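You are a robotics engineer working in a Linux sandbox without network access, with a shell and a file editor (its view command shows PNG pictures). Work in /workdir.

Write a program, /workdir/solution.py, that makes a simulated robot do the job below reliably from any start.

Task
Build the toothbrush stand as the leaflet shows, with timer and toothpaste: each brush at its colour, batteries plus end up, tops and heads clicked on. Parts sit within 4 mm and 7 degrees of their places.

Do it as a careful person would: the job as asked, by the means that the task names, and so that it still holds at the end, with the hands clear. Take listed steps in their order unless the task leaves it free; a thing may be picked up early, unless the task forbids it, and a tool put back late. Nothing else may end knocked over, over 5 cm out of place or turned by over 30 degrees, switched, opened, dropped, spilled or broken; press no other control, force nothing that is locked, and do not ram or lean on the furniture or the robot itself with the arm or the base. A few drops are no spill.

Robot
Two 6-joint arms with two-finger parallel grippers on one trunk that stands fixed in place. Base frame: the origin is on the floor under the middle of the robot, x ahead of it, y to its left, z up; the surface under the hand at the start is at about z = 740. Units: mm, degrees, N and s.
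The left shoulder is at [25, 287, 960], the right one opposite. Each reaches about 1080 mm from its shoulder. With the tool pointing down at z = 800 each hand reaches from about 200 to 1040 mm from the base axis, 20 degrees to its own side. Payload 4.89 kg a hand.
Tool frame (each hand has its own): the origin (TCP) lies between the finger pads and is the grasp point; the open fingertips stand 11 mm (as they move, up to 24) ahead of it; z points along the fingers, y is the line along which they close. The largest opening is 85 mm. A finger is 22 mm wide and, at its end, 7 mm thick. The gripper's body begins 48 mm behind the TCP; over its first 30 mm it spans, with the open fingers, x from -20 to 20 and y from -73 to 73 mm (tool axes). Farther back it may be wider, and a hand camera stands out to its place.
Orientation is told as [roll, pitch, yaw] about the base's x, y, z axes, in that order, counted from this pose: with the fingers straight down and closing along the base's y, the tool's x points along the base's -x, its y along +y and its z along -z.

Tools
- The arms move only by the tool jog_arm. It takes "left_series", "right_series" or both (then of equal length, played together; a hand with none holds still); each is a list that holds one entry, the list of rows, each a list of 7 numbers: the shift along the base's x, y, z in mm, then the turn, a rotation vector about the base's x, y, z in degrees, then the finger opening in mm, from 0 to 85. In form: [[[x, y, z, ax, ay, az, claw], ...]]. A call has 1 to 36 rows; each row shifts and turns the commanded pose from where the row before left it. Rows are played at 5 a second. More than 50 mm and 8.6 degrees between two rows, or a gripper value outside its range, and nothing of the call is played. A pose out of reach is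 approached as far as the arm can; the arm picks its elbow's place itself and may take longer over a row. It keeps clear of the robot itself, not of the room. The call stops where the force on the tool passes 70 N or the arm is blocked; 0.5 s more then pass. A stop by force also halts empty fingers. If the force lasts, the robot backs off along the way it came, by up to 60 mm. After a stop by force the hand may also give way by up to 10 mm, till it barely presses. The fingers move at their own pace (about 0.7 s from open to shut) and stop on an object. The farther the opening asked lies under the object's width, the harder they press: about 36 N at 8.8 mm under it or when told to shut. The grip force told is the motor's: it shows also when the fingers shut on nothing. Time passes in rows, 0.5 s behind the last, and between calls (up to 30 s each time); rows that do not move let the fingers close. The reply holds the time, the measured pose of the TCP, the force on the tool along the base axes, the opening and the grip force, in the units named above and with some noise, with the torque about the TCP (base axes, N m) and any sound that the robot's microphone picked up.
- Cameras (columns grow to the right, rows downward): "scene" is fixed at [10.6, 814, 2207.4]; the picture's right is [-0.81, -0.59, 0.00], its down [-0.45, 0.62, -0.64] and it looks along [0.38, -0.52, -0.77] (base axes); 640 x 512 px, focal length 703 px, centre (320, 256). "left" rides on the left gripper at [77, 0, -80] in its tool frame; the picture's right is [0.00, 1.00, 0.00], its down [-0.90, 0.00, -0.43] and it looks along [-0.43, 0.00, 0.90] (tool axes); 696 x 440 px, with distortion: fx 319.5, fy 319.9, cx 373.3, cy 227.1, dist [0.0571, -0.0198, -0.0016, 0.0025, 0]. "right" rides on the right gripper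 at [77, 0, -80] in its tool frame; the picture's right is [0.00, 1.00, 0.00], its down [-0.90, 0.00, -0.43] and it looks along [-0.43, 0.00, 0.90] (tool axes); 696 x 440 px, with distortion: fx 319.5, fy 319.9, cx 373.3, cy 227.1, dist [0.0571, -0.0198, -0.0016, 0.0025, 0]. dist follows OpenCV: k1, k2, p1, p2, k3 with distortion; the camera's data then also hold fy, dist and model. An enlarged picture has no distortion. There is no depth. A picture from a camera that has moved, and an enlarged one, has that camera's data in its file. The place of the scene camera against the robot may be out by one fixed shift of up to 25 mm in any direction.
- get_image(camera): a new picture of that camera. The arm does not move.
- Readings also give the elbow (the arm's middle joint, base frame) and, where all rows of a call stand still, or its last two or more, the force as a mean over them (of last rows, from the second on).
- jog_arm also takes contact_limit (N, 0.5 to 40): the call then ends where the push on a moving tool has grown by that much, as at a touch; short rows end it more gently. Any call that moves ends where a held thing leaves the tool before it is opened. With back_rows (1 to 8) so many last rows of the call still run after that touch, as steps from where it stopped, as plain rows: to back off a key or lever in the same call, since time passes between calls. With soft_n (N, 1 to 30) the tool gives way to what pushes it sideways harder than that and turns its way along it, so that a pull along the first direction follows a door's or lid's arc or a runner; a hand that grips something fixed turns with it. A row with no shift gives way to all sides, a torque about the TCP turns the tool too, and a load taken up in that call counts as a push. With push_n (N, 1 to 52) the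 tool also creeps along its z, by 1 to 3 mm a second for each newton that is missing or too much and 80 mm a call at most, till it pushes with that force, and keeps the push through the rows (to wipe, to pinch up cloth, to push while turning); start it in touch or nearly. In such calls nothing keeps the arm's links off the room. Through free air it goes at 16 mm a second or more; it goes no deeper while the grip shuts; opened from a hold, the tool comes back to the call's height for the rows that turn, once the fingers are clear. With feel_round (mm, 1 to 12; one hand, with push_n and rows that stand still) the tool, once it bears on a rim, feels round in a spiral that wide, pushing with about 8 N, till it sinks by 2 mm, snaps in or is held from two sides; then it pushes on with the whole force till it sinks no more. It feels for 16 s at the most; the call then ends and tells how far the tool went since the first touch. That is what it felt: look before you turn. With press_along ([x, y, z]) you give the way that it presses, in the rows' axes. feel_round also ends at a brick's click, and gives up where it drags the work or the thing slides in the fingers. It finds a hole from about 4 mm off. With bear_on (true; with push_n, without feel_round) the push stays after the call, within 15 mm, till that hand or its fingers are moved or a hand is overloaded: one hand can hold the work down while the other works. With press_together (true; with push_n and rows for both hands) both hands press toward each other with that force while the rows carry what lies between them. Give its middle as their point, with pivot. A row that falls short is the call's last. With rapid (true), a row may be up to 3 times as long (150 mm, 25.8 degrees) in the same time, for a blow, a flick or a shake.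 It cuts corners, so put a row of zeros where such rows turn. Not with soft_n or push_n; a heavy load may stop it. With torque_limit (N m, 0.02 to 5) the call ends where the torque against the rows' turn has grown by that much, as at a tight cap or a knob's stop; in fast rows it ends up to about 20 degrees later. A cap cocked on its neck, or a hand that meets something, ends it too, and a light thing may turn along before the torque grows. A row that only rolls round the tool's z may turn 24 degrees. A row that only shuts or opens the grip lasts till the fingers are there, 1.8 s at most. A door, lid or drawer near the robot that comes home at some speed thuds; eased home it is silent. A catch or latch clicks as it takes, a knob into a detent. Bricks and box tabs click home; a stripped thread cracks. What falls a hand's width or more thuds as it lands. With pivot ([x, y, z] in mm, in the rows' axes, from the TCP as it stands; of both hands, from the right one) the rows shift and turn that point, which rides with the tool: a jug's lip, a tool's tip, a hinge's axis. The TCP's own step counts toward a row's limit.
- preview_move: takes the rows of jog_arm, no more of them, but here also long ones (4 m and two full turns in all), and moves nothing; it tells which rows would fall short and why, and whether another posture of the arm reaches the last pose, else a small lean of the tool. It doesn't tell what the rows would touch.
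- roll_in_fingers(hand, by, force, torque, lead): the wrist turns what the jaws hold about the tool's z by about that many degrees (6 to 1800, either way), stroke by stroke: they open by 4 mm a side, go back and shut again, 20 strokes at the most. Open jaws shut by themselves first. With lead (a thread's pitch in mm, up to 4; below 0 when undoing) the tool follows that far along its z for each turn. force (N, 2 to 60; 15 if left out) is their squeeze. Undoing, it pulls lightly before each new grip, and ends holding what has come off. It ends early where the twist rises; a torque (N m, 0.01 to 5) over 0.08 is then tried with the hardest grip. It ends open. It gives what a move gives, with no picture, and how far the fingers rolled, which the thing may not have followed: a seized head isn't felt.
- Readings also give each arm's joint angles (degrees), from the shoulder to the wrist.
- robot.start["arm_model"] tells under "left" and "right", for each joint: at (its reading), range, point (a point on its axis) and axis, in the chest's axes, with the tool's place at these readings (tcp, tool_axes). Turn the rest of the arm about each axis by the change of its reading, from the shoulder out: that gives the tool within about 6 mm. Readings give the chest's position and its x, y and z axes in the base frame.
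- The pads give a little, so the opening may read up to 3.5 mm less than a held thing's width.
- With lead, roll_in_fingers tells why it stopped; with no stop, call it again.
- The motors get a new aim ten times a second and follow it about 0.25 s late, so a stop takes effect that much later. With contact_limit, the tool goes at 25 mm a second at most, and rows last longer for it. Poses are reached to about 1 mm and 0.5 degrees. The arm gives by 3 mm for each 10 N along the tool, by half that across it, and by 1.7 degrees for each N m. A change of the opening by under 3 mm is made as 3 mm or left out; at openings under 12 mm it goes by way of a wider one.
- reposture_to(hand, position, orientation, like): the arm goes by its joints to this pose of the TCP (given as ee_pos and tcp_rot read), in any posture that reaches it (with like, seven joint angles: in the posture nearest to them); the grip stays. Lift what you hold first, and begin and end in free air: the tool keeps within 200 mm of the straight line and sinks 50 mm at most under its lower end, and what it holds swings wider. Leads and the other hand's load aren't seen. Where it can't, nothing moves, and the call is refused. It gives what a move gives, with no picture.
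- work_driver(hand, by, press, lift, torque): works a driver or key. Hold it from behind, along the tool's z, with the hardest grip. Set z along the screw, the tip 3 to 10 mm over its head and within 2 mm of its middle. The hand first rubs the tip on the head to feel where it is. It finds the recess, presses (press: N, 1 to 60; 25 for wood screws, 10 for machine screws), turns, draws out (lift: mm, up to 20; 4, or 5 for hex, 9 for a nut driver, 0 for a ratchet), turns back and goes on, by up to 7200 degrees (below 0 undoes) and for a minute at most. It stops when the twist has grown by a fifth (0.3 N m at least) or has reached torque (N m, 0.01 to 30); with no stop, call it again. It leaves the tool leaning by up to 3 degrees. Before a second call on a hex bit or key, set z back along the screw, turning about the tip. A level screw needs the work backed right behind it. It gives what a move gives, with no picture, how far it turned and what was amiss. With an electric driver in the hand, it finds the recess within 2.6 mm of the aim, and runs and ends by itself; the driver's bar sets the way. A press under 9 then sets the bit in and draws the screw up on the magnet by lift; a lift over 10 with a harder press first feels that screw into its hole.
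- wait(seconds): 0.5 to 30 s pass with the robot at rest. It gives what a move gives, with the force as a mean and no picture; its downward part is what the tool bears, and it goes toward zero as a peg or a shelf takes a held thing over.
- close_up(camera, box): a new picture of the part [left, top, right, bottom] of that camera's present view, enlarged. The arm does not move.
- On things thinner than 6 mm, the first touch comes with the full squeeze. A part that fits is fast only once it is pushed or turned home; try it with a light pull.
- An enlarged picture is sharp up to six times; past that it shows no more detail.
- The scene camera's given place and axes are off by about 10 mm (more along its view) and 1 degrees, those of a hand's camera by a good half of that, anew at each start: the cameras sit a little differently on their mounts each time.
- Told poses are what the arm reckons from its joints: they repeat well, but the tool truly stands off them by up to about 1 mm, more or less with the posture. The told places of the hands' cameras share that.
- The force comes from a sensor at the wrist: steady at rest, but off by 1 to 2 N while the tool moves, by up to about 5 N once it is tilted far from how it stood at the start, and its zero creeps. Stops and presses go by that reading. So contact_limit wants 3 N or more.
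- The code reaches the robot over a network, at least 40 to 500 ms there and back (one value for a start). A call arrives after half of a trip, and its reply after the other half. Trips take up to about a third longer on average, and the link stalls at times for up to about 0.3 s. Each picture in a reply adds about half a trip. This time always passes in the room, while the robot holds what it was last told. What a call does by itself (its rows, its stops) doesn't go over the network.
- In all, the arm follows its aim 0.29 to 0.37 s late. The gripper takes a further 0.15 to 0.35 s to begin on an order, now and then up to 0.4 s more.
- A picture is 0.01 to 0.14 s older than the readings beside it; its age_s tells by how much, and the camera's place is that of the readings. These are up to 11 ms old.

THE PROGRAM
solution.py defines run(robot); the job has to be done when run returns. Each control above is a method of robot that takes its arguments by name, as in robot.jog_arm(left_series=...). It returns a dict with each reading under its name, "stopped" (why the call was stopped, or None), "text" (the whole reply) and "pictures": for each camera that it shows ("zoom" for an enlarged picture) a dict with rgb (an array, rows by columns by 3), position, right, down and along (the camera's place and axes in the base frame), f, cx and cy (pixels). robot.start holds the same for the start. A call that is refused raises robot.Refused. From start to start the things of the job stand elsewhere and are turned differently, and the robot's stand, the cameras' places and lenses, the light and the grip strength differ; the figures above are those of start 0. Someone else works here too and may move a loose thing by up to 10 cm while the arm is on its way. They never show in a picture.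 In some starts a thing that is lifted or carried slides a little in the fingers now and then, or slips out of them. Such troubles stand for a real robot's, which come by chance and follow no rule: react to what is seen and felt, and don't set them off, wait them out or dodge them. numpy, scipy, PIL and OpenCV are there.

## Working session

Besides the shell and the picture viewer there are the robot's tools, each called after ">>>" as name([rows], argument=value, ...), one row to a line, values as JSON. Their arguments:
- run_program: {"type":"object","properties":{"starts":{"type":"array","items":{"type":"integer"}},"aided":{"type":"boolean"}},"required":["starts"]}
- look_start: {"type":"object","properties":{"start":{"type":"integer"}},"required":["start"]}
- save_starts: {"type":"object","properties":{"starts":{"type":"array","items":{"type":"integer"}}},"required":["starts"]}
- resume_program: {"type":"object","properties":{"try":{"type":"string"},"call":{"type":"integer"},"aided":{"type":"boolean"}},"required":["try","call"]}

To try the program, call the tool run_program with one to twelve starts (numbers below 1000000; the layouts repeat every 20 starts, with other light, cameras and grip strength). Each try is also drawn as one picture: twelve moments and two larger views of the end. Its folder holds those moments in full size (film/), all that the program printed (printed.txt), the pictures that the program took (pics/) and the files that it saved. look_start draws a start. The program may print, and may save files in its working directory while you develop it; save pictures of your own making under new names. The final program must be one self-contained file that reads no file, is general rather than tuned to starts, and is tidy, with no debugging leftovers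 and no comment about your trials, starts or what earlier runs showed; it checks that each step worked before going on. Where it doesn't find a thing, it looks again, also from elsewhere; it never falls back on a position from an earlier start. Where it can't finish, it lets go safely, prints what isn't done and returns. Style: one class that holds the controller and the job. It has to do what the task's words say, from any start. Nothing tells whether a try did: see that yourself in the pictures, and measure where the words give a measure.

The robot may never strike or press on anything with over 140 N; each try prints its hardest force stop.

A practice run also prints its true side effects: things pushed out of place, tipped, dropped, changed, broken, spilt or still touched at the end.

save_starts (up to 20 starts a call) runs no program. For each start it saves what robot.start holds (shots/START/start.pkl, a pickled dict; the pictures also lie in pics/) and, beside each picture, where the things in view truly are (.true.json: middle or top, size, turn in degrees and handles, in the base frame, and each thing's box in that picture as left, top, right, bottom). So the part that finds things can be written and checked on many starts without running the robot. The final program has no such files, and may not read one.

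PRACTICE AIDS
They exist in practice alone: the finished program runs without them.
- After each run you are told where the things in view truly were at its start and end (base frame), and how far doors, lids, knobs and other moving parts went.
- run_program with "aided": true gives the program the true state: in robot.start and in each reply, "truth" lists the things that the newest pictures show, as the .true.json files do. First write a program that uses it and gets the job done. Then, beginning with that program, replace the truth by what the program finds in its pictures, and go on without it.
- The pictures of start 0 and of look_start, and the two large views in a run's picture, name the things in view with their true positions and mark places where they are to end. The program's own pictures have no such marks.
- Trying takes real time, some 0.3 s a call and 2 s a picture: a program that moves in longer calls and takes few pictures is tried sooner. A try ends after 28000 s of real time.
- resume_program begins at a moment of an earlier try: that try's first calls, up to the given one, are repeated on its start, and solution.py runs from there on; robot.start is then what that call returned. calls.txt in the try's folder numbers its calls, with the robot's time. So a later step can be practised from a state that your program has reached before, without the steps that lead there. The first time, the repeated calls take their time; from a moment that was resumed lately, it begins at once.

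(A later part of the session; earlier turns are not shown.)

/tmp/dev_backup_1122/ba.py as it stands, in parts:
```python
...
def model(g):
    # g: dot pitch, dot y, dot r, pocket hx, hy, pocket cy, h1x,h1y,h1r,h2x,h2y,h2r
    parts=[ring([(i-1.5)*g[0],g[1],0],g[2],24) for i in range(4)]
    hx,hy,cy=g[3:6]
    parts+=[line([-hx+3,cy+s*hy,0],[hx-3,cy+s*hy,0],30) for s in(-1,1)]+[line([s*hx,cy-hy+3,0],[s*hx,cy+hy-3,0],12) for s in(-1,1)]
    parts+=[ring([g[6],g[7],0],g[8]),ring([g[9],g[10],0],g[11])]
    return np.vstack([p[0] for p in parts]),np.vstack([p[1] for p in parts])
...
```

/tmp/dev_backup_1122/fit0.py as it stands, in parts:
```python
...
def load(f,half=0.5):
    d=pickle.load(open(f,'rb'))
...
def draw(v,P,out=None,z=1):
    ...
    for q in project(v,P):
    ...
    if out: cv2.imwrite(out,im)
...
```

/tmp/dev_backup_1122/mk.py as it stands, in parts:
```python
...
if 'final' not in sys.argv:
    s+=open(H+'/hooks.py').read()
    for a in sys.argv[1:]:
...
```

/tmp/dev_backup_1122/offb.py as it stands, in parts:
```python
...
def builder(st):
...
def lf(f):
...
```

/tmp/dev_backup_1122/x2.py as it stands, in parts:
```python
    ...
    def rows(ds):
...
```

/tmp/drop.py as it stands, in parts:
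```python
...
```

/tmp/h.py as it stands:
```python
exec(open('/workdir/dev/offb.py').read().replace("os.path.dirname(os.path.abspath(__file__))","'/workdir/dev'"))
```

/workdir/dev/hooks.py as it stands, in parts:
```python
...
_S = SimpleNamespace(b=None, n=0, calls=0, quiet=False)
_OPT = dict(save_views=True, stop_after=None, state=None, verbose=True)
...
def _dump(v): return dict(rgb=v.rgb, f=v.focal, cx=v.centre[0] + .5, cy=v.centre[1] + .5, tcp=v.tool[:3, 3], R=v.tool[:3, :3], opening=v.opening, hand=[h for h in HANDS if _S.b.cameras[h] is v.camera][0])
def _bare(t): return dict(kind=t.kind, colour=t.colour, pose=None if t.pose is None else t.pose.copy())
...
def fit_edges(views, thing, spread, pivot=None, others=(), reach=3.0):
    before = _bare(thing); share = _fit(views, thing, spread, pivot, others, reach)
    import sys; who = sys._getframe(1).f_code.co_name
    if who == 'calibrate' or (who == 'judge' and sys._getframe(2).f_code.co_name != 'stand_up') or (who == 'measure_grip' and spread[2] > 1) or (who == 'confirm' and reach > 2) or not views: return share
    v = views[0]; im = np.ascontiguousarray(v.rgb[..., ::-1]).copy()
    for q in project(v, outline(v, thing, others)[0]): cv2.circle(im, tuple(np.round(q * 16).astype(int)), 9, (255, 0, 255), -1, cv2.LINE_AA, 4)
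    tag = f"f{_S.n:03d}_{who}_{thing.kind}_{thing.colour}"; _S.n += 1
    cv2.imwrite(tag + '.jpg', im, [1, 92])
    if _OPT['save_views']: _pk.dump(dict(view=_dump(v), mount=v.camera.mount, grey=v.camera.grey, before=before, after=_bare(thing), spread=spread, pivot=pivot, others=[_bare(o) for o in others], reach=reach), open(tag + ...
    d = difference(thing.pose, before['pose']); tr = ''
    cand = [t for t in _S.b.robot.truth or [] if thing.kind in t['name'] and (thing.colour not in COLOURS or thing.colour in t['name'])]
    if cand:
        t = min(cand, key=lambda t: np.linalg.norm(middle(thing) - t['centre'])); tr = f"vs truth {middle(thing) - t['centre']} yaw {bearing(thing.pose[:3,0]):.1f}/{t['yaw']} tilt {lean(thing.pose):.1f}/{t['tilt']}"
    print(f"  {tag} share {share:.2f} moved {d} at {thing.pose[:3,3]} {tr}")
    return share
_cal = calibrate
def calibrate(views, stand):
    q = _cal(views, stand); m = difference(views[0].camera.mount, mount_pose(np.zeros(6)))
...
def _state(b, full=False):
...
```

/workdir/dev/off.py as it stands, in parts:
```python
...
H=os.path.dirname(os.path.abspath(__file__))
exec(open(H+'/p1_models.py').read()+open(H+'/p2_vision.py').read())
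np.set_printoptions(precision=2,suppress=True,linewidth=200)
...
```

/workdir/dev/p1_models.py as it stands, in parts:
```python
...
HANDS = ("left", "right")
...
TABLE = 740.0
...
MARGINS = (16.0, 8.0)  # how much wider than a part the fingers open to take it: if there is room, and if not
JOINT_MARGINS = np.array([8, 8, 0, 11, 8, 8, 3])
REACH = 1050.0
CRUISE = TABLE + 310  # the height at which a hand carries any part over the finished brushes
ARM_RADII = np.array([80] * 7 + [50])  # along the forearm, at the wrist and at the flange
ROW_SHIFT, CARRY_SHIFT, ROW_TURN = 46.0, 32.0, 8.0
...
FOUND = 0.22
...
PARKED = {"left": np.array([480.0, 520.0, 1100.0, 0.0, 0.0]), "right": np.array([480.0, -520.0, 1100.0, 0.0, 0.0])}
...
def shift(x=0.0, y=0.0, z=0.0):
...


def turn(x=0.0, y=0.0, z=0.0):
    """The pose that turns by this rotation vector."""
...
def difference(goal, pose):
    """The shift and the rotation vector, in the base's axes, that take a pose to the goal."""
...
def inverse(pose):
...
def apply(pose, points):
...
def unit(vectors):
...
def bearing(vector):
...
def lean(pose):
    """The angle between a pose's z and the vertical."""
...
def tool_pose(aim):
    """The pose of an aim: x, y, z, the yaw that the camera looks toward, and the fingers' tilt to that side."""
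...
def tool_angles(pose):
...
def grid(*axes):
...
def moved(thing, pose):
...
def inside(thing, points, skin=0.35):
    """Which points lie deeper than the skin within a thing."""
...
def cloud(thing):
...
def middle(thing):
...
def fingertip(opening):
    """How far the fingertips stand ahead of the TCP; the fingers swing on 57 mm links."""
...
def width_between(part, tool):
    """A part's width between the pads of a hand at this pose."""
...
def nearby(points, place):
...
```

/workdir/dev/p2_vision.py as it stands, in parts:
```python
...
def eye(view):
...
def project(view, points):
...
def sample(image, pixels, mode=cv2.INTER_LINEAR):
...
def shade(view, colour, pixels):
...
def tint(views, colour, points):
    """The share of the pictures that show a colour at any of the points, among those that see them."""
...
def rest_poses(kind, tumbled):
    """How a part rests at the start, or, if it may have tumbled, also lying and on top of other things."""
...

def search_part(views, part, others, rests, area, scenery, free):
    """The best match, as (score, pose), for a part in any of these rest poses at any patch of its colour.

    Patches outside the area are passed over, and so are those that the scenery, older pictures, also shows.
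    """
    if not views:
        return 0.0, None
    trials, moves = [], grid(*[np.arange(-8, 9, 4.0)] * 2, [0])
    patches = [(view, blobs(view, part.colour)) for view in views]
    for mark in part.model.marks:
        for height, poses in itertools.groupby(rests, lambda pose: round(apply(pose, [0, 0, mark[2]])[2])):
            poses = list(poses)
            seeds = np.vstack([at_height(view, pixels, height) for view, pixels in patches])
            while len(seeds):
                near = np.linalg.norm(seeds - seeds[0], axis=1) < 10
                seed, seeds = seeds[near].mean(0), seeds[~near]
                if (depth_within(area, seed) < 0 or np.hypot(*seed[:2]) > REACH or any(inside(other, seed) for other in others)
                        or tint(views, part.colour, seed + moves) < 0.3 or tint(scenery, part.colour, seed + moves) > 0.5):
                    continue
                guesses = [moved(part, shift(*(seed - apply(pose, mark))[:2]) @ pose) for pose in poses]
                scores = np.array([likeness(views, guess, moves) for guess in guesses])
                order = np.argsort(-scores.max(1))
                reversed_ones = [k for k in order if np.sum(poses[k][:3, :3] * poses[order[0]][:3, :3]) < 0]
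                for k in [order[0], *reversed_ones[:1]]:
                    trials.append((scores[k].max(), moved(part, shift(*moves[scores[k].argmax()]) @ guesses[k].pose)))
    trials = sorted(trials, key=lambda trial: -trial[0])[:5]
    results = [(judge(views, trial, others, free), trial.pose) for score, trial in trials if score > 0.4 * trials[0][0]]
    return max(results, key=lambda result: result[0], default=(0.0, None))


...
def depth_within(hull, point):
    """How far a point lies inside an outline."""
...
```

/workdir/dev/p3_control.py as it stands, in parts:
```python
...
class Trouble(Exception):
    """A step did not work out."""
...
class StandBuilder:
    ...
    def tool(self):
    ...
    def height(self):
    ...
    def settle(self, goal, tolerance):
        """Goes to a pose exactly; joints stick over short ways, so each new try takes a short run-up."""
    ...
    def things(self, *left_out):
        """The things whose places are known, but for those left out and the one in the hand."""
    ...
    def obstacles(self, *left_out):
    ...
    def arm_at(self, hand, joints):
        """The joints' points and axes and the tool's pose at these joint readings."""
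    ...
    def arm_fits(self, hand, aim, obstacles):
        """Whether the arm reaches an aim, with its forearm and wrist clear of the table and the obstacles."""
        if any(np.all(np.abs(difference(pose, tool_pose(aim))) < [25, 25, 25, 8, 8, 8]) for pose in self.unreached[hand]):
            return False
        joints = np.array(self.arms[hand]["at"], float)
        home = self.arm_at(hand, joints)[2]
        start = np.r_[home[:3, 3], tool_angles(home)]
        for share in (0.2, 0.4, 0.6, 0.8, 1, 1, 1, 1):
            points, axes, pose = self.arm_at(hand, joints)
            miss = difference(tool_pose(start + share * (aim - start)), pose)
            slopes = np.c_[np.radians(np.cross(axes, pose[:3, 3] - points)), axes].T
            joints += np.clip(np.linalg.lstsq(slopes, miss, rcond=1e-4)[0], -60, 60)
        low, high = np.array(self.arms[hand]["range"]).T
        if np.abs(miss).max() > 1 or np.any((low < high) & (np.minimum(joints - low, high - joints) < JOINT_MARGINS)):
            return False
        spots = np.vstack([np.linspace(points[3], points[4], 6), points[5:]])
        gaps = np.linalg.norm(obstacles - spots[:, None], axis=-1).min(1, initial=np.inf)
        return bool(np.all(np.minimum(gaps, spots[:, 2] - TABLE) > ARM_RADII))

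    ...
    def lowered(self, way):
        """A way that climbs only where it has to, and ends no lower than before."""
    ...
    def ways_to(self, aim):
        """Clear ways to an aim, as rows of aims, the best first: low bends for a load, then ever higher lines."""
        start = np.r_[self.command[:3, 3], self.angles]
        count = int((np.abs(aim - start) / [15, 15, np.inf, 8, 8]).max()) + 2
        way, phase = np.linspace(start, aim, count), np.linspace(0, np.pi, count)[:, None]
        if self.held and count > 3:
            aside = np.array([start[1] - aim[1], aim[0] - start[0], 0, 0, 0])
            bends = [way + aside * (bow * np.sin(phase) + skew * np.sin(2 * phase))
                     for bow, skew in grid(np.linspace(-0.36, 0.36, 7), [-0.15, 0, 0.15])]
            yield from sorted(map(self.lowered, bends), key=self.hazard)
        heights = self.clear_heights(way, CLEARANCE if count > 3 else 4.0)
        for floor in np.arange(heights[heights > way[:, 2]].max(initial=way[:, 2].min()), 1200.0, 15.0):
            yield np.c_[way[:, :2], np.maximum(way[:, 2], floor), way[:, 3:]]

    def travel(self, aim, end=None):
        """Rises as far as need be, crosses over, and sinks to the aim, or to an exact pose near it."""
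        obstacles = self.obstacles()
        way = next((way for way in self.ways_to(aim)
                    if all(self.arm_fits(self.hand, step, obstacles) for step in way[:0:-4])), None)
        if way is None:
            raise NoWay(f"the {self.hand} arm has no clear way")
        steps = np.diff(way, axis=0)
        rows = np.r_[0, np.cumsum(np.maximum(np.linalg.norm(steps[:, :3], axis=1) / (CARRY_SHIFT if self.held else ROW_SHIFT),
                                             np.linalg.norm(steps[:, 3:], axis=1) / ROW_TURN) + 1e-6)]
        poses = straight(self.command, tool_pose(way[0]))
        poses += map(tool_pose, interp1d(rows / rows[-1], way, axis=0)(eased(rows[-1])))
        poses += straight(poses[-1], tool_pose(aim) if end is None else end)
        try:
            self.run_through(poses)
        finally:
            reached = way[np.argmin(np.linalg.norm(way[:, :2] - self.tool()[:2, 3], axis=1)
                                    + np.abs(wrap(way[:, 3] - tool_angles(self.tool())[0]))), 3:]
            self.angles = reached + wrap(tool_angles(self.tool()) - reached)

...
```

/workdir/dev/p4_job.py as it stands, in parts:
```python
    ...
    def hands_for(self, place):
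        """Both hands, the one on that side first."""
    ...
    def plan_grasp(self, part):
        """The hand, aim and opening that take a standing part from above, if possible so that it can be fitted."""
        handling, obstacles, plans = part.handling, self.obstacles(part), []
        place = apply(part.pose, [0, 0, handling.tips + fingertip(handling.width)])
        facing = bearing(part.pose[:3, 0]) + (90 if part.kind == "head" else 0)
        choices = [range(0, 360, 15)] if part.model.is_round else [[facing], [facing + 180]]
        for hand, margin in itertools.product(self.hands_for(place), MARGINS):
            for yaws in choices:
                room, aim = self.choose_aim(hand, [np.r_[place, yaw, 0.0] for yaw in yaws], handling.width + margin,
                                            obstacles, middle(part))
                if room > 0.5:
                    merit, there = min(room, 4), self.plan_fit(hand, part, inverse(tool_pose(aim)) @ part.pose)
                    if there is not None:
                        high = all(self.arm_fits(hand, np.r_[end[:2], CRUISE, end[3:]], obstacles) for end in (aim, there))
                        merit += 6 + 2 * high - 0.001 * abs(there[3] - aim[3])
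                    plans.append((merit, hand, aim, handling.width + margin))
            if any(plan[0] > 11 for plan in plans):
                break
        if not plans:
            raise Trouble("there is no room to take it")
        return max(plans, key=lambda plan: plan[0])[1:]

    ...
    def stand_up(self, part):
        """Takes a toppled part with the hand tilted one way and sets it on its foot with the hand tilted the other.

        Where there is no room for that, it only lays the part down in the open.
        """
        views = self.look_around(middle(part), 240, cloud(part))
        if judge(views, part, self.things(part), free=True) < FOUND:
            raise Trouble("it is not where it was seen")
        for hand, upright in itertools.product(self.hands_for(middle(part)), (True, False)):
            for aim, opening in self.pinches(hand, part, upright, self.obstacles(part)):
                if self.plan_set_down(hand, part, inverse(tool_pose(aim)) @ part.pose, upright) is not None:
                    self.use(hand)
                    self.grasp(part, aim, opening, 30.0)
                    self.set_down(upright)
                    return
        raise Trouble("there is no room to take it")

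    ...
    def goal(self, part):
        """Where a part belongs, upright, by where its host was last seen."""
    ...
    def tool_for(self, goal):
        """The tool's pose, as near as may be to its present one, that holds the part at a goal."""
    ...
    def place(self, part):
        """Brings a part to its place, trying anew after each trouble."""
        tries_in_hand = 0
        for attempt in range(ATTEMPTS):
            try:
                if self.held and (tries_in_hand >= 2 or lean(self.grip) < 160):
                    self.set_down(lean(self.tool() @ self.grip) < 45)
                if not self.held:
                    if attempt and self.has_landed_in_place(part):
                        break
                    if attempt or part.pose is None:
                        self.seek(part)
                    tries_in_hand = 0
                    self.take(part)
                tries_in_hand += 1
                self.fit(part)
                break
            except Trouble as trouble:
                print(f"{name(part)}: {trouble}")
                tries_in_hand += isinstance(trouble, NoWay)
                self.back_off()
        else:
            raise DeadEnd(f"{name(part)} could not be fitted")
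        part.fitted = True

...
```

View /tmp/m.jpg

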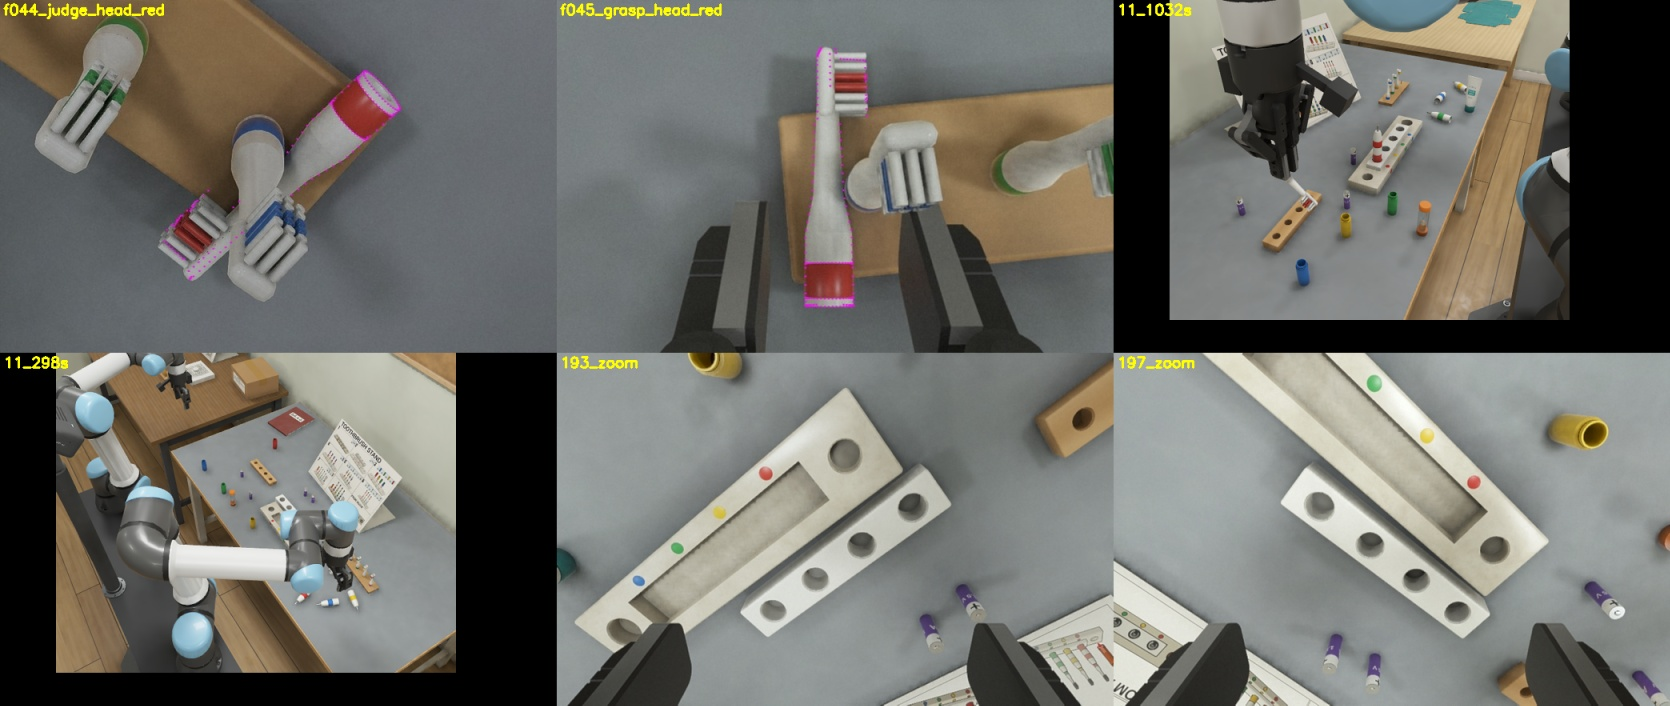

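```bash
cd /workdir; nproc; free -g | head -2; cat > dev/mock.py <<'EOF'
"""mock.py seed n [kind] : planning-only test of recoveries from random drops"""
import os,sys,io,contextlib as _c
os.environ['OMP_NUM_THREADS']=os.environ['OPENBLAS_NUM_THREADS']='1'
exec(open('/tmp/h.py').read())
cv2.setNumThreads(1)
fit_edges=lambda *a,**k:1.0
judge=lambda *a,**k:1.0
judge_both_ways=lambda *a,**k:1.0
likeness=lambda *a,**k:np.ones(1)
B=StandBuilder
B.tool=lambda s:s.poses[s.hand].copy() if hasattr(s,'poses') else np.eye(4)
def follow(s,poses,**o): s.command=poses[-1]; s.poses[s.hand]=poses[-1]; s.rows+=len(poses)
B.follow=follow
B.look=lambda s,points=None:None
B.gap=lambda s:s.w
B.measure_grip=lambda s,v:True
B.confirm=lambda s,p:None
B.seek=lambda s,p:None
B.has_landed_in_place=lambda s,p:False
def feel(s,heights,force):
    z=heights[-1]
    if s.held: z=max(z,s.height()-(apply(s.tool()@s.grip,s.held.model.cloud)[:,2].min()-TABLE))
    s.follow([shift(z=z-s.command[2,3])@s.command]); return sys._getframe(1).f_code.co_name!='grasp'
B.feel_down=feel
_g=B.grasp
def grasp(s,part,aim,opening,above):
    s.w=width_between(part,tool_pose(aim)); s.log.append(f"{s.hand[0]}{aim[4]:.0f}"); _g(s,part,aim,opening,above)
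B.grasp=grasp
def insert(s,part):
    seated=s.tool_for(s.goal(part)); s.settle(shift(z=part.handling.depth+5)@seated,0.4); s.follow([seated])
B.insert=insert; B.press_home=lambda s,p:None; B.is_in_place=lambda s,v,p:True
def case(seed,kind=None):
    rng=np.random.default_rng(seed)
    files=sorted(glob.glob('/workdir/runs/02[89]_*/state_*.pkl')+glob.glob('/workdir/runs/032_*/state_*.pkl'))
    while True:
        f=files[rng.integers(len(files))]; st=pickle.load(open(f,'rb'))
        if hasattr(B,'poses'): del B.poses
        b=builder(st); part=next((p for p in b.parts if not p.fitted),None)
        if part is None or part.pose is None or b.held or (kind and part.kind!=kind) or any(p.pose is None for p in b.parts): continue
        break
    b.poses={h:tool_pose(PARKED[h]) for h in HANDS}; b.poses[b.hand]=b.command; b.rows=0; b.log=[]; b.unreached={h:[] for h in HANDS}
    obs=b.obstacles(part); a,g=middle(part),b.goal(part)[:3,3]
    while True:
        u=rng.uniform(); at=(a+u*(g-a))[:2]+rng.normal(size=2)*rng.choice([30,80,150])
        rests=[r for r in rest_poses(part.kind,True) if r[2,3]<TABLE+part.model.rows[0,1]+1 and (lean(r)>20 or (r[2,3]==TABLE and rng.uniform()<.3))] if part.kind!='liner' else [shift(z=TABLE)]
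        pose=shift(*at)@turn(z=rng.uniform(0,360))@rests[rng.integers(len(rests))]; t=moved(part,pose); pts=cloud(t)
        if min(depth_within(b.table_outline,p) for p in pts[::20])<10: continue
        near=nearby(obs,middle(t))
        if len(near) and (any(inside(o,pts,-1).any() for o in b.things(part)) or np.linalg.norm(b.fixtures[:,None,:2]-pts[::5,:2],axis=-1)[b.fixtures[:,2]<TABLE+30].min()<6): continue
        part.pose=pose; return b,part,f
if __name__=='__main__':
    for seed in (range(int(sys.argv[1]),int(sys.argv[1])+int(sys.argv[2])) if ',' not in sys.argv[1] else [int(x) for x in sys.argv[1].split(',') if x]):
        b,part,f=case(seed,sys.argv[3] if len(sys.argv)>3 else None); m=middle(part); L=lean(part.pose); t0=time.time(); out=io.StringIO()
        gap=np.linalg.norm(b.obstacles(part)[:,None]-cloud(part)[::5],axis=-1).min()
        try:
            with _c.redirect_stdout(out): b.place(part)
            res='OK'
        except DeadEnd: res='FAIL'
        tr=[l.split(': ')[1] for l in out.getvalue().split('\n') if l]
        print(res,seed,f.split('/')[-2][-3:],part.kind,m[:2].round(),'L' if L>20 else 'U','gap %.0f'%gap,' '.join(b.log),{x:tr.count(x) for x in tr} or '','held' if b.held else '','%.0fs'%(time.time()-t0),flush=True)
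EOF
cd dev; timeout 500 python mock.py 0 4
```

```text
2
               total        used        free      shared  buff/cache   available
Mem:               3           0           3           0           0           3
OK 0 123 battery [645. 395.] L gap 20 l-45 l0   2s
OK 1 115 battery [733.  87.] L gap 80 l-45 l0   2s
OK 2 123 barrel [388.  19.] L gap 44 l-45 l0   2s
OK 3 122 head [ 632. -344.] L gap 40 r35 r0   3s
```

```bash
cd /workdir/dev; (timeout 560 python mock.py 0 100 > /tmp/ma.txt 2>&1 &) ; timeout 560 python mock.py 100 100 > /tmp/mb.txt 2>&1; sleep 5; cat /tmp/ma.txt /tmp/mb.txt | wc -l;  cat /tmp/ma.txt /tmp/mb.txt | grep -E 'FAIL|\{|Error' | cut -c1-220
```

```text
196
OK 11 t19 battery [705.  51.] L gap 13 l0 l35 l0 r0 {'the hand cannot get to its place with this grip': 1}  7s
FAIL 13 125 barrel [730. -19.] L gap 29 l35 {'the left arm has no clear way': 10}  3s
FAIL 14 t19 top [ 851. -417.] L gap 9 r0 r35 {'the right arm has no clear way': 10}  4s
FAIL 18 125 barrel [ 769. -145.] L gap 70 l-40 l-40 l-40 l-40 l-40 l-40 l-40 l-40 l-40 l-40 {'the left arm has no clear way': 10}  15s
FAIL 19 114 top [875.  23.] L gap 31  {'there is no room to take it': 10}  2s
FAIL 22 122 barrel [929.   1.] L gap 105  {'there is no room to take it': 10}  3s
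FAIL 49 rt0 head [ 757. -272.] L gap 61 r0 r35 r35 {'the right arm has no clear way': 10}  7s
OK 64 115 paste [ 541. -164.] L gap 30 r0 r0 r0 r0 r0 r0 r0 r45 r0 {'there is no room to take it': 1, 'the hand cannot get to its place with this grip': 1}  7s
FAIL 78 121 top [ 771. -224.] L gap 16  {'there is no room to take it': 10}  3s
FAIL 88 115 head [631. -67.] L gap 8  {'there is no room to take it': 10}  4s
OK 101 110 paste [ 384. -300.] L gap 109 r0 r0 r0 r0 r45 r0 {'the hand cannot get to its place with this grip': 1, 'there is no room to set it down': 1}  9s
FAIL 112 t19 paste [618. -64.] U gap 2  {'there is no room to take it': 10}  0s
FAIL 184 112 head [820. -48.] L gap 19 l-40 l-40 l-40 l-40 l-40 l-40 l-40 l-40 l-40 l-40 {'the left arm has no clear way': 10}  7s
```

```bash
cd /workdir/dev; cat /tmp/t6.py | head -40; cat > /tmp/t10.py <<'EOF'
import sys
sys.argv=['x']+sys.argv[1:]
__name__='m'
exec(open('/workdir/dev/mock.py').read())
def why(s,hand,aim,obstacles):
    joints = np.array(s.arms[hand]["at"], float); home = s.arm_at(hand, joints)[2]; start = np.r_[home[:3, 3], tool_angles(home)]
    for share in (0.2, 0.4, 0.6, 0.8, 1, 1, 1, 1):
        points, axes, pose = s.arm_at(hand, joints); miss = difference(tool_pose(start + share * (aim - start)), pose)
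        slopes = np.c_[np.radians(np.cross(axes, pose[:3, 3] - points)), axes].T
        joints += np.clip(np.linalg.lstsq(slopes, miss, rcond=1e-4)[0], -60, 60)
    low, high = np.array(s.arms[hand]["range"]).T
    spots = np.vstack([np.linspace(points[3], points[4], 6), points[5:]])
    gaps = np.linalg.norm(obstacles - spots[:, None], axis=-1).min(1, initial=np.inf)
    return f"miss {np.abs(miss).max():.0f} j {joints.round()} lim {np.nonzero((low < high) & (np.minimum(joints - low, high - joints) < JOINT_MARGINS))[0]} gaps {(np.minimum(gaps, spots[:, 2] - TABLE)-ARM_RADII).min():.0f}"
_t=B.travel
def travel(s,aim,end=None):
    try: _t(s,aim,end)
    except NoWay:
        print('NOWAY',s.hand,'held' if s.held else '',np.r_[s.command[:3,3],s.angles].round(),'->',aim.round(), sys._getframe(1).f_code.co_name)
        obs=s.obstacles(); ways=list(s.ways_to(aim))
        for way in [ways[0], ways[min(21,len(ways)-1)]]:
            bad=[st for st in way[:0:-4] if not s.arm_fits(s.hand,st,obs)]
            print('  bad',len(bad),'of',len(way[:0:-4]),bad[len(bad)//2].round(),why(s,s.hand,bad[len(bad)//2],obs))
        if sys._getframe(1).f_code.co_name!='look_at': raise SystemExit
        raise
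B.travel=travel
for seed in map(int,sys.argv[1].split(',')):
    b,part,f=case(seed); print('##',seed,part.kind,middle(part).round(),'heading %.0f'%bearing(part.pose[:3,2]))
    try: b.place(part)
    except SystemExit: pass
EOF
python /tmp/t10.py 13,14,18,49,184
```

```text
exec(open('/tmp/h.py').read())
def why(self, hand, aim, obstacles):
    joints = np.array(self.arms[hand]["at"], float)
    home = self.arm_at(hand, joints)[2]
    start = np.r_[home[:3, 3], tool_angles(home)]
    for share in (0.2, 0.4, 0.6, 0.8, 1, 1, 1, 1):
        points, axes, pose = self.arm_at(hand, joints)
        miss = difference(tool_pose(start + share * (aim - start)), pose)
        slopes = np.c_[np.radians(np.cross(axes, pose[:3, 3] - points)), axes].T
        joints += np.clip(np.linalg.lstsq(slopes, miss, rcond=1e-4)[0], -60, 60)
    spots = np.vstack([np.linspace(points[3], points[4], 6), points[5:]])
    gaps = np.linalg.norm(obstacles - spots[:, None], axis=-1).min(1, initial=np.inf)
    return 'miss %.1f'%np.abs(miss).max(), joints.round(0), (np.minimum(gaps, spots[:, 2] - TABLE)-ARM_RADII).min().round(0)
if __name__=='__main__':
  b=builder('/workdir/runs/028_start19/state_149.pkl')
  print(b.arms['left']['range'], b.arms['left']['at'], np.array(b.arms['left']['point']), b.arms['left']['tcp'])
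  for st,i in (('028_start19/state_149',5),('028_start19/state_442',13),('028_start19/state_497',14)):
    b=builder('/workdir/runs/'+st+'.pkl'); p=b.parts[i]
    hand,aim,op=b.plan_grasp(p); print(st,hand,aim,op)
    for flip in (0,180):
      a=aim+[0,0,0,flip,0]; grip=inverse(tool_pose(a))@p.pose
      print(' take',a,why(b,hand,np.r_[a[:3],wrap(a[3]),0],b.obstacles(p)))
      g=b.goal(p); obs=b.obstacles(p,p.host)
      for spin in list(spins(p,60)):
        pose=shift(z=p.handling.drop)@g@turn(z=spin)@inverse(grip); A=np.r_[pose[:3,3],tool_angles(pose)]; A[3]=wrap(A[3])
        room=box_gap(hand_boxes(p.handling.width+10),apply(inverse(pose),nearby(obs,A[:3])))
        print('  ',A,'room %.1f'%room,why(b,hand,A,obs),why(b,hand,np.r_[A[:2],max(A[2]+40,940),A[3:]],obs))
## 13 barrel [730. -19. 752.] heading -179
NOWAY left  [763. -54. 846.  60. -55.] -> [755. -69. 895.   0.   0.] take
  bad 1 of 2 [759. -61. 870.  30. -28.] miss 0 j [20. 73.  0. 12. 66. 69. 46.] lim [3] gaps 118
  bad 2 of 2 [ 759.  -61. 1163.   30.  -28.] miss 229 j [20. 56.  0. 11. 48. 69. 46.] lim [3] gaps 554
## 14 top [ 851. -417.  751.] heading 23
NOWAY right  [ 905. -474.  871.  -90.  -56.] -> [ 905. -456.  895.    0.    0.] take
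  bad 2 of 3 [ 905. -468.  879.  -60.  -37.] miss 117 j [-19.  74.  -0.  12.  56.  67.  35.] lim [3] gaps 181
  bad 3 of 3 [ 905. -462. 1187.  -30.  -19.] miss 340 j [-13.  45.   0.  31.  59.  85.  16.] lim [] gaps 563
## 18 barrel [ 769. -145.  752.] heading 43
NOWAY left  [ 749. -128.  888.  -40.    0.] -> [ 758. -154.  798. -137.  -40.] grasp
  bad 2 of 4 [ 752. -138.  854.  -77.  -15.] miss 30 j [ 33.  70.  -0.  21.  80. 101. -43.] lim [] gaps 112
  bad 4 of 4 [ 752. -138. 1131.  -77.  -15.] miss 398 j [ 33.  41.   0.  44.  73. 101. -43.] lim [] gaps 565
## 49 head [ 757. -272.  746.] heading 107
NOWAY right held [ 806. -286.  769.  150.   35.] -> [ 825. -310.  817.  -60.  -56.] set_down
  bad 1 of 7 [ 823. -307.  802.  -29.  -43.] miss 350 j [ -6.  91.   0. -41.  10.  75.  17.] lim [3] gaps -216
  bad 1 of 7 [ 823. -307.  810.  -29.  -43.] miss 400 j [-6. 52. -0. 51. 63. 75. 17.] lim [] gaps 390
## 184 head [820. -48. 746.] heading -114
NOWAY left  [767.  -3. 973. -40.   0.] -> [830. -27. 798.  66. -40.] grasp
  bad 2 of 4 [794. -14. 984.   5. -17.] miss 158 j [ 19.  80.   0. -16.  48.  83.  24.] lim [3] gaps 211
  bad 4 of 4 [ 794.  -14. 1194.    5.  -17.] miss 309 j [19. 38.  0. 22. 47. 83. 24.] lim [] gaps -20
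```

```bash
cd /workdir/dev; cp p3_control.py /tmp/p3.bak; cp p4_job.py /tmp/p4.bak; python - <<'EOF'
import re
def sub(f,a,b):
    s=open(f).read(); assert s.count(a)==1,(f,a,s.count(a)); open(f,'w').write(s.replace(a,b))
sub('p3_control.py','''        """Clear ways to an aim, as rows of aims, the best first: low bends for a load, then ever higher lines."""
''','''        """Clear ways to an aim, as rows of aims, the best first.

        A load is offered low bends; then come ever higher lines, and last detours that draw the arm in.
        """
''')
sub('p3_control.py','''            yield np.c_[way[:, :2], np.maximum(way[:, 2], floor), way[:, 3:]]
''','''            yield np.c_[way[:, :2], np.maximum(way[:, 2], floor), way[:, 3:]]
        way, phase = np.linspace(start, aim, count + 24), np.linspace(0, np.pi, count + 24)[:, None]
        inward = np.r_[unit(apply(self.chest, self.arms[self.hand]["point"][0])[:2] - way[:, :2].mean(0)), 0, 0, 0]
        for depth in (50, 100, 180, -80):
            yield self.lowered(way + depth * inward * np.minimum(2 * np.sin(phase), 1))
''')
sub('p3_control.py','''        if way is None:
            raise NoWay''','''        if way is None:
            self.unreached[self.hand].append(tool_pose(aim))
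            raise NoWay''')
sub('p3_control.py','''        if any(np.all(np.abs(difference(pose, tool_pose(aim))) < [25, 25, 25, 8, 8, 8]) for pose in self.unreached[hand]):
''','''        if any(np.all(np.abs(difference(pose, tool_pose(aim))) < SAME_AIM) for pose in self.unreached[hand]):
''')
sub('p1_models.py','''REACH = 1050.0
''','''REACH = 1050.0
SAME_AIM = np.array([25, 25, 55, 8, 8, 8])  # how near to an aim that was not reached no other is tried
''')
sub('p4_job.py','''        tries_in_hand = 0
        for attempt''','''        tries_in_hand, self.unreached = 0, {hand: [] for hand in HANDS}
        for attempt''')
sub('p4_job.py','''        if judge(views, part, self.things(part), free=True) < FOUND:
            raise Trouble("it is not where it was seen")
        for hand, upright''','''        if judge_both_ways(views, part, self.things(part)) < FOUND:
            raise Trouble("it is not where it was seen")
        for hand, upright''')
sub('p2_vision.py','''def search_part(''','''def judge_both_ways(views, part, others):
    """Judges a lying part with either end taken for its foot, and keeps the better; the timer's sand is at its foot."""
    results = []
    for pose in (part.pose, part.pose @ shift(z=part.model.height) @ turn(x=180)):
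        trial = moved(part, pose)
        score = judge(views, trial, others, free=True)
        sand = sum(tint(views, colour, apply(trial.pose, [[0, 0, 22]])) for colour in ("orange", "wood"))
        results.append((score * (1 + sand * (part.kind == "timer")), score, trial.pose))
    _, score, part.pose = max(results, key=lambda result: result[0])
    return score


def search_part(''')
sub('p4_job.py','''        place = apply(part.pose, [0, 0, handling.tips + fingertip(handling.width)])
        facing = bearing(part.pose[:3, 0]) + (90 if part.kind == "head" else 0)
        choices = [range(0, 360, 15)] if part.model.is_round else [[facing], [facing + 180]]
        for hand, margin in itertools.product(self.hands_for(place), MARGINS):
            for yaws in choices:
''','''        facing = bearing(part.pose[:3, 0]) + (90 if part.kind == "head" else 0)
        choices = [range(0, 360, 15)] if part.model.is_round else [[facing], [facing + 180]]
        for higher, hand, margin in itertools.product((0, 7), self.hands_for(middle(part)), MARGINS):
            if higher and plans:
                break
            place = apply(part.pose, [0, 0, handling.tips + higher + fingertip(handling.width)])
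            for yaws in choices:
''')
EOF
cat > /tmp/t11.py <<'EOF'
exec(open('/tmp/h.py').read())
for f in sorted(glob.glob('/workdir/runs/03[23]_*/f*_judge_*.pkl')+glob.glob('/workdir/runs/028_*/f*_judge_*.pkl')):
    d=lf(f); p=d.after
    if p.kind=='top' and '033' not in f: continue
    out=[]
    for pose in (p.pose, p.pose @ shift(z=p.model.height) @ turn(x=180)):
        t=moved(p,pose); s=judge([d.view],t,d.others,True)
        sand = sum(tint([d.view], colour, apply(t.pose, [[0, 0, 22]])) for colour in ("orange", "wood"))
        out.append('%.2f sand %.2f'%(s,sand))
    print(f[14:],out)
EOF
python /tmp/t11.py; python /tmp/t10.py 13,14,18,49,184; python mock.py 13,14,18,49,184
```

```text
032_start122/f037_judge_battery_purple.pkl ['0.64 sand 0.00', '0.40 sand 0.00']
032_start122/f047_judge_battery_purple.pkl ['0.71 sand 0.00', '0.46 sand 0.00']
033_start129/f009_judge_barrel_red.pkl ['0.31 sand 0.00', '0.39 sand 0.00']
033_start129/f010_judge_barrel_red.pkl ['0.96 sand 0.00', '0.80 sand 0.00']
033_start129/f012_judge_barrel_red.pkl ['0.88 sand 0.00', '0.59 sand 0.00']
033_start129/f022_judge_battery_purple.pkl ['0.78 sand 0.00', '0.27 sand 0.00']
033_start129/f024_judge_battery_purple.pkl ['0.73 sand 0.00', '0.26 sand 0.00']
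033_start129/f032_judge_top_red.pkl ['0.87 sand 0.00', '0.35 sand 0.00']
033_start129/f034_judge_top_red.pkl ['0.66 sand 0.00', '0.40 sand 0.00']
033_start129/f044_judge_head_red.pkl ['0.87 sand 0.00', '0.43 sand 0.00']
033_start133/f009_judge_barrel_red.pkl ['0.61 sand 0.00', '0.62 sand 0.00']
033_start133/f011_judge_barrel_red.pkl ['0.61 sand 0.00', '0.54 sand 0.00']
033_start133/f021_judge_battery_purple.pkl ['0.77 sand 0.00', '0.40 sand 0.00']
033_start133/f023_judge_battery_purple.pkl ['0.76 sand 0.00', '0.34 sand 0.00']
033_start133/f031_judge_top_red.pkl ['0.95 sand 0.00', '0.44 sand 0.00']
033_start133/f041_judge_head_red.pkl ['0.90 sand 0.00', '0.57 sand 0.00']
033_start133/f051_judge_timer_orange.pkl ['0.85 sand 1.00', '0.84 sand 0.00']
033_start133/f053_judge_timer_orange.pkl ['0.64 sand 1.00', '0.86 sand 0.00']
033_start133/f055_judge_timer_orange.pkl ['0.73 sand 1.00', '0.73 sand 0.00']
033_start133/f065_judge_paste_teal.pkl ['0.80 sand 0.00', '0.11 sand 0.00']
033_start136/f009_judge_barrel_red.pkl ['0.59 sand 1.65', '0.53 sand 0.00']
033_start136/f011_judge_barrel_red.pkl ['0.57 sand 0.00', '0.61 sand 0.00']
## 13 barrel [730. -19. 752.] heading -179
## 14 top [ 851. -417.  751.] heading 23
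## 18 barrel [ 769. -145.  752.] heading 43
## 49 head [ 757. -272.  746.] heading 107
## 184 head [820. -48. 746.] heading -114
OK 13 125 barrel [730. -19.] L gap 29 l35 l0   3s
OK 14 t19 top [ 851. -417.] L gap 9 r0 r35 r0   4s
OK 18 125 barrel [ 769. -145.] L gap 70 l-40 l-45 r0   9s
OK 49 rt0 head [ 757. -272.] L gap 61 r0 r35 r0   6s
OK 184 112 head [820. -48.] L gap 19 l-40 l45 l0   7s
```

```bash
cd /workdir/dev; cat > /tmp/t12.py <<'EOF'
exec(open('/tmp/h.py').read())
ims=[]
for f in ['033_start129/f010_judge_barrel_red','033_start129/f011_grasp_barrel_red','033_start129/f012_judge_barrel_red','033_start133/f012_grasp_barrel_red']:
    d=lf('/workdir/runs/'+f+'.pkl'); p=d.after; v=d.view
    e=apply(inverse(p.pose),eye(v)); e[2]=0; e=unit(e)
    zs=np.arange(48,60,0.5); pts=apply(p.pose,9.4*e+zs[:,None]*[0,0,1])
    print(f,sample(v.smooth,project(v,pts)[None]).max(-1)[0].round().astype(int))
    q=project(v,apply(p.pose,[0,0,52])).astype(int); im=draw(v,[p],3,d.others); x,y=q*3; ims.append(cv2.resize(im[max(y-200,0):y+200,max(x-200,0):x+200],(400,400)))
print(zs); cv2.imwrite('/tmp/m.jpg',np.hstack(ims))
EOF
python /tmp/t12.py
```

```text
033_start129/f010_judge_barrel_red [141 139 137 132 130 130 134 138 143 132  80  53  91 140 151 153 154 154 154 153 155 162 157  99]
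033_start129/f011_grasp_barrel_red [105 106 108 109 111 104  98  99 101  79  31  39  98 117 117 118 120 121 122 120 153 178 180 178]
033_start129/f012_judge_barrel_red [169 167 167 167 168 165 146 142 145 137  73  53 111 164 168 169 169 168 167 162 144 110 104 106]
033_start133/f012_grasp_barrel_red [180 179 177 177 171 147 145 151 161 107  54  60 143 169 169 168 167 167 166 162 109  70  70  73]
[48.  48.5 49.  49.5 50.  50.5 51.  51.5 52.  52.5 53.  53.5 54.  54.5 55.  55.5 56.  56.5 57.  57.5 58.  58.5 59.  59.5]
```

View /tmp/m.jpg

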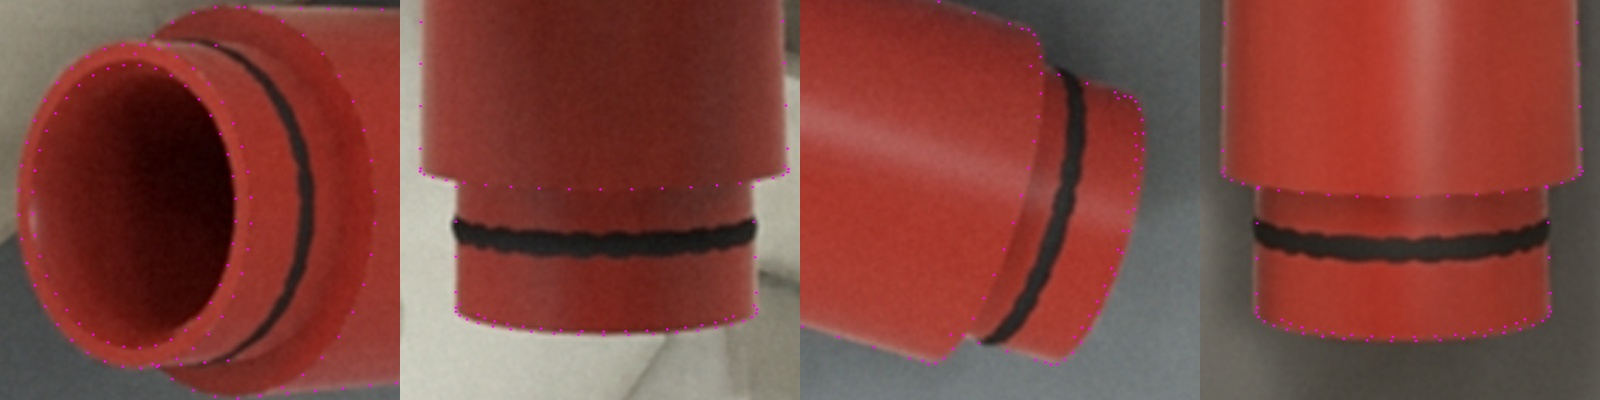

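```bash
cd /workdir/dev; cat > /tmp/sub.py <<'EOF'
def sub(f,a,b):
    f='/workdir/dev/'+f; s=open(f).read(); assert s.count(a)==1,(f,a,s.count(a)); open(f,'w').write(s.replace(a,b))
EOF
python - <<'EOF'
exec(open('/tmp/sub.py').read())
s=open('p2_vision.py').read(); i=s.index('def judge_both_ways'); j=s.index('def search_part(')
sub('p2_vision.py',s[i:j],'''def end_mark(view, part):
    """How plainly (0 to 1) a picture shows what tells a part's ends apart: the timer's sand, a barrel's black seal."""
    if part.kind == "timer":
        return max(tint([view], colour, apply(part.pose, [[0, 0, 22]])) for colour in ("orange", "wood"))
    if part.kind != "barrel":
        return 0.0
    facing = unit(apply(inverse(part.pose), eye(view)) * [1, 1, 0])
    pixels = project(view, apply(part.pose, 9.4 * facing + grid([0], [0], np.arange(43, 63, 0.5))))[None]
    value, own = sample(view.smooth, pixels)[0].max(-1) + 1, shade(view, part.colour, pixels)[0]
    return float(((1 - value[4:-4] / np.minimum(value[:-8], value[8:])).clip(0) * own[:-8] * own[8:]).max())


def judge_both_ways(views, part, others):
    """Judges a lying part with either end taken for its foot, and keeps the likelier way."""
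    results = []
    for pose in (part.pose, part.pose @ shift(z=part.model.height) @ turn(x=180)):
        trial = moved(part, pose)
        score = judge(views, trial, others, free=True)
        results.append((score + sum(end_mark(view, trial) for view in views), score, trial.pose))
    _, score, part.pose = max(results, key=lambda result: result[0])
    return score


''')
sub('hooks.py',"sys._getframe(2).f_code.co_name != 'stand_up')","sys._getframe(2).f_code.co_name != 'judge_both_ways')")
sub('hooks.py',"_cal = calibrate\n","""_jb = judge_both_ways
def judge_both_ways(views, part, others):
    before = _bare(part); score = _jb(views, part, others)
    if _OPT['save_views']: _pk.dump(dict(views=[_dump(v) for v in views], state=_state(_S.b), before=before, index=[p is part for p in _S.b.parts].index(True), truth=_S.b.robot.truth), open(f'both_{_S.calls}.pkl', 'wb'))
    print('  both ways', len(views), 'score %.2f' % score, 'flipped' if part.pose[:3, 2] @ before['pose'][:3, 2] < 0 else '', [round(end_mark(v, part), 2) for v in views]); return score
_cal = calibrate
""")
EOF
sed -i 's/sand = sum.*/sand = end_mark(d.view,t)/' /tmp/t11.py; python /tmp/t11.py | grep -E 'barrel|timer'
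sed 's/^_DROP = .*/_DROP = {1: 25, 2: 30, 3: 20, 4: 35}/' /tmp/drop.py > /tmp/drop2.py; python mk.py only=0,1,2,3,4 add=/tmp/drop2.py
```

```text
033_start129/f009_judge_barrel_red.pkl ['0.31 sand 0.02', '0.39 sand 0.00']
033_start129/f010_judge_barrel_red.pkl ['0.96 sand 0.56', '0.80 sand 0.00']
033_start129/f012_judge_barrel_red.pkl ['0.88 sand 0.58', '0.59 sand 0.00']
033_start133/f009_judge_barrel_red.pkl ['0.61 sand 0.64', '0.62 sand 0.01']
033_start133/f011_judge_barrel_red.pkl ['0.61 sand 0.65', '0.54 sand 0.00']
033_start133/f051_judge_timer_orange.pkl ['0.85 sand 1.00', '0.84 sand 0.00']
033_start133/f053_judge_timer_orange.pkl ['0.64 sand 1.00', '0.86 sand 0.00']
033_start133/f055_judge_timer_orange.pkl ['0.73 sand 1.00', '0.73 sand 0.00']
033_start136/f009_judge_barrel_red.pkl ['0.59 sand 0.00', '0.53 sand 0.00']
033_start136/f011_judge_barrel_red.pkl ['0.57 sand 0.00', '0.61 sand 0.67']
```

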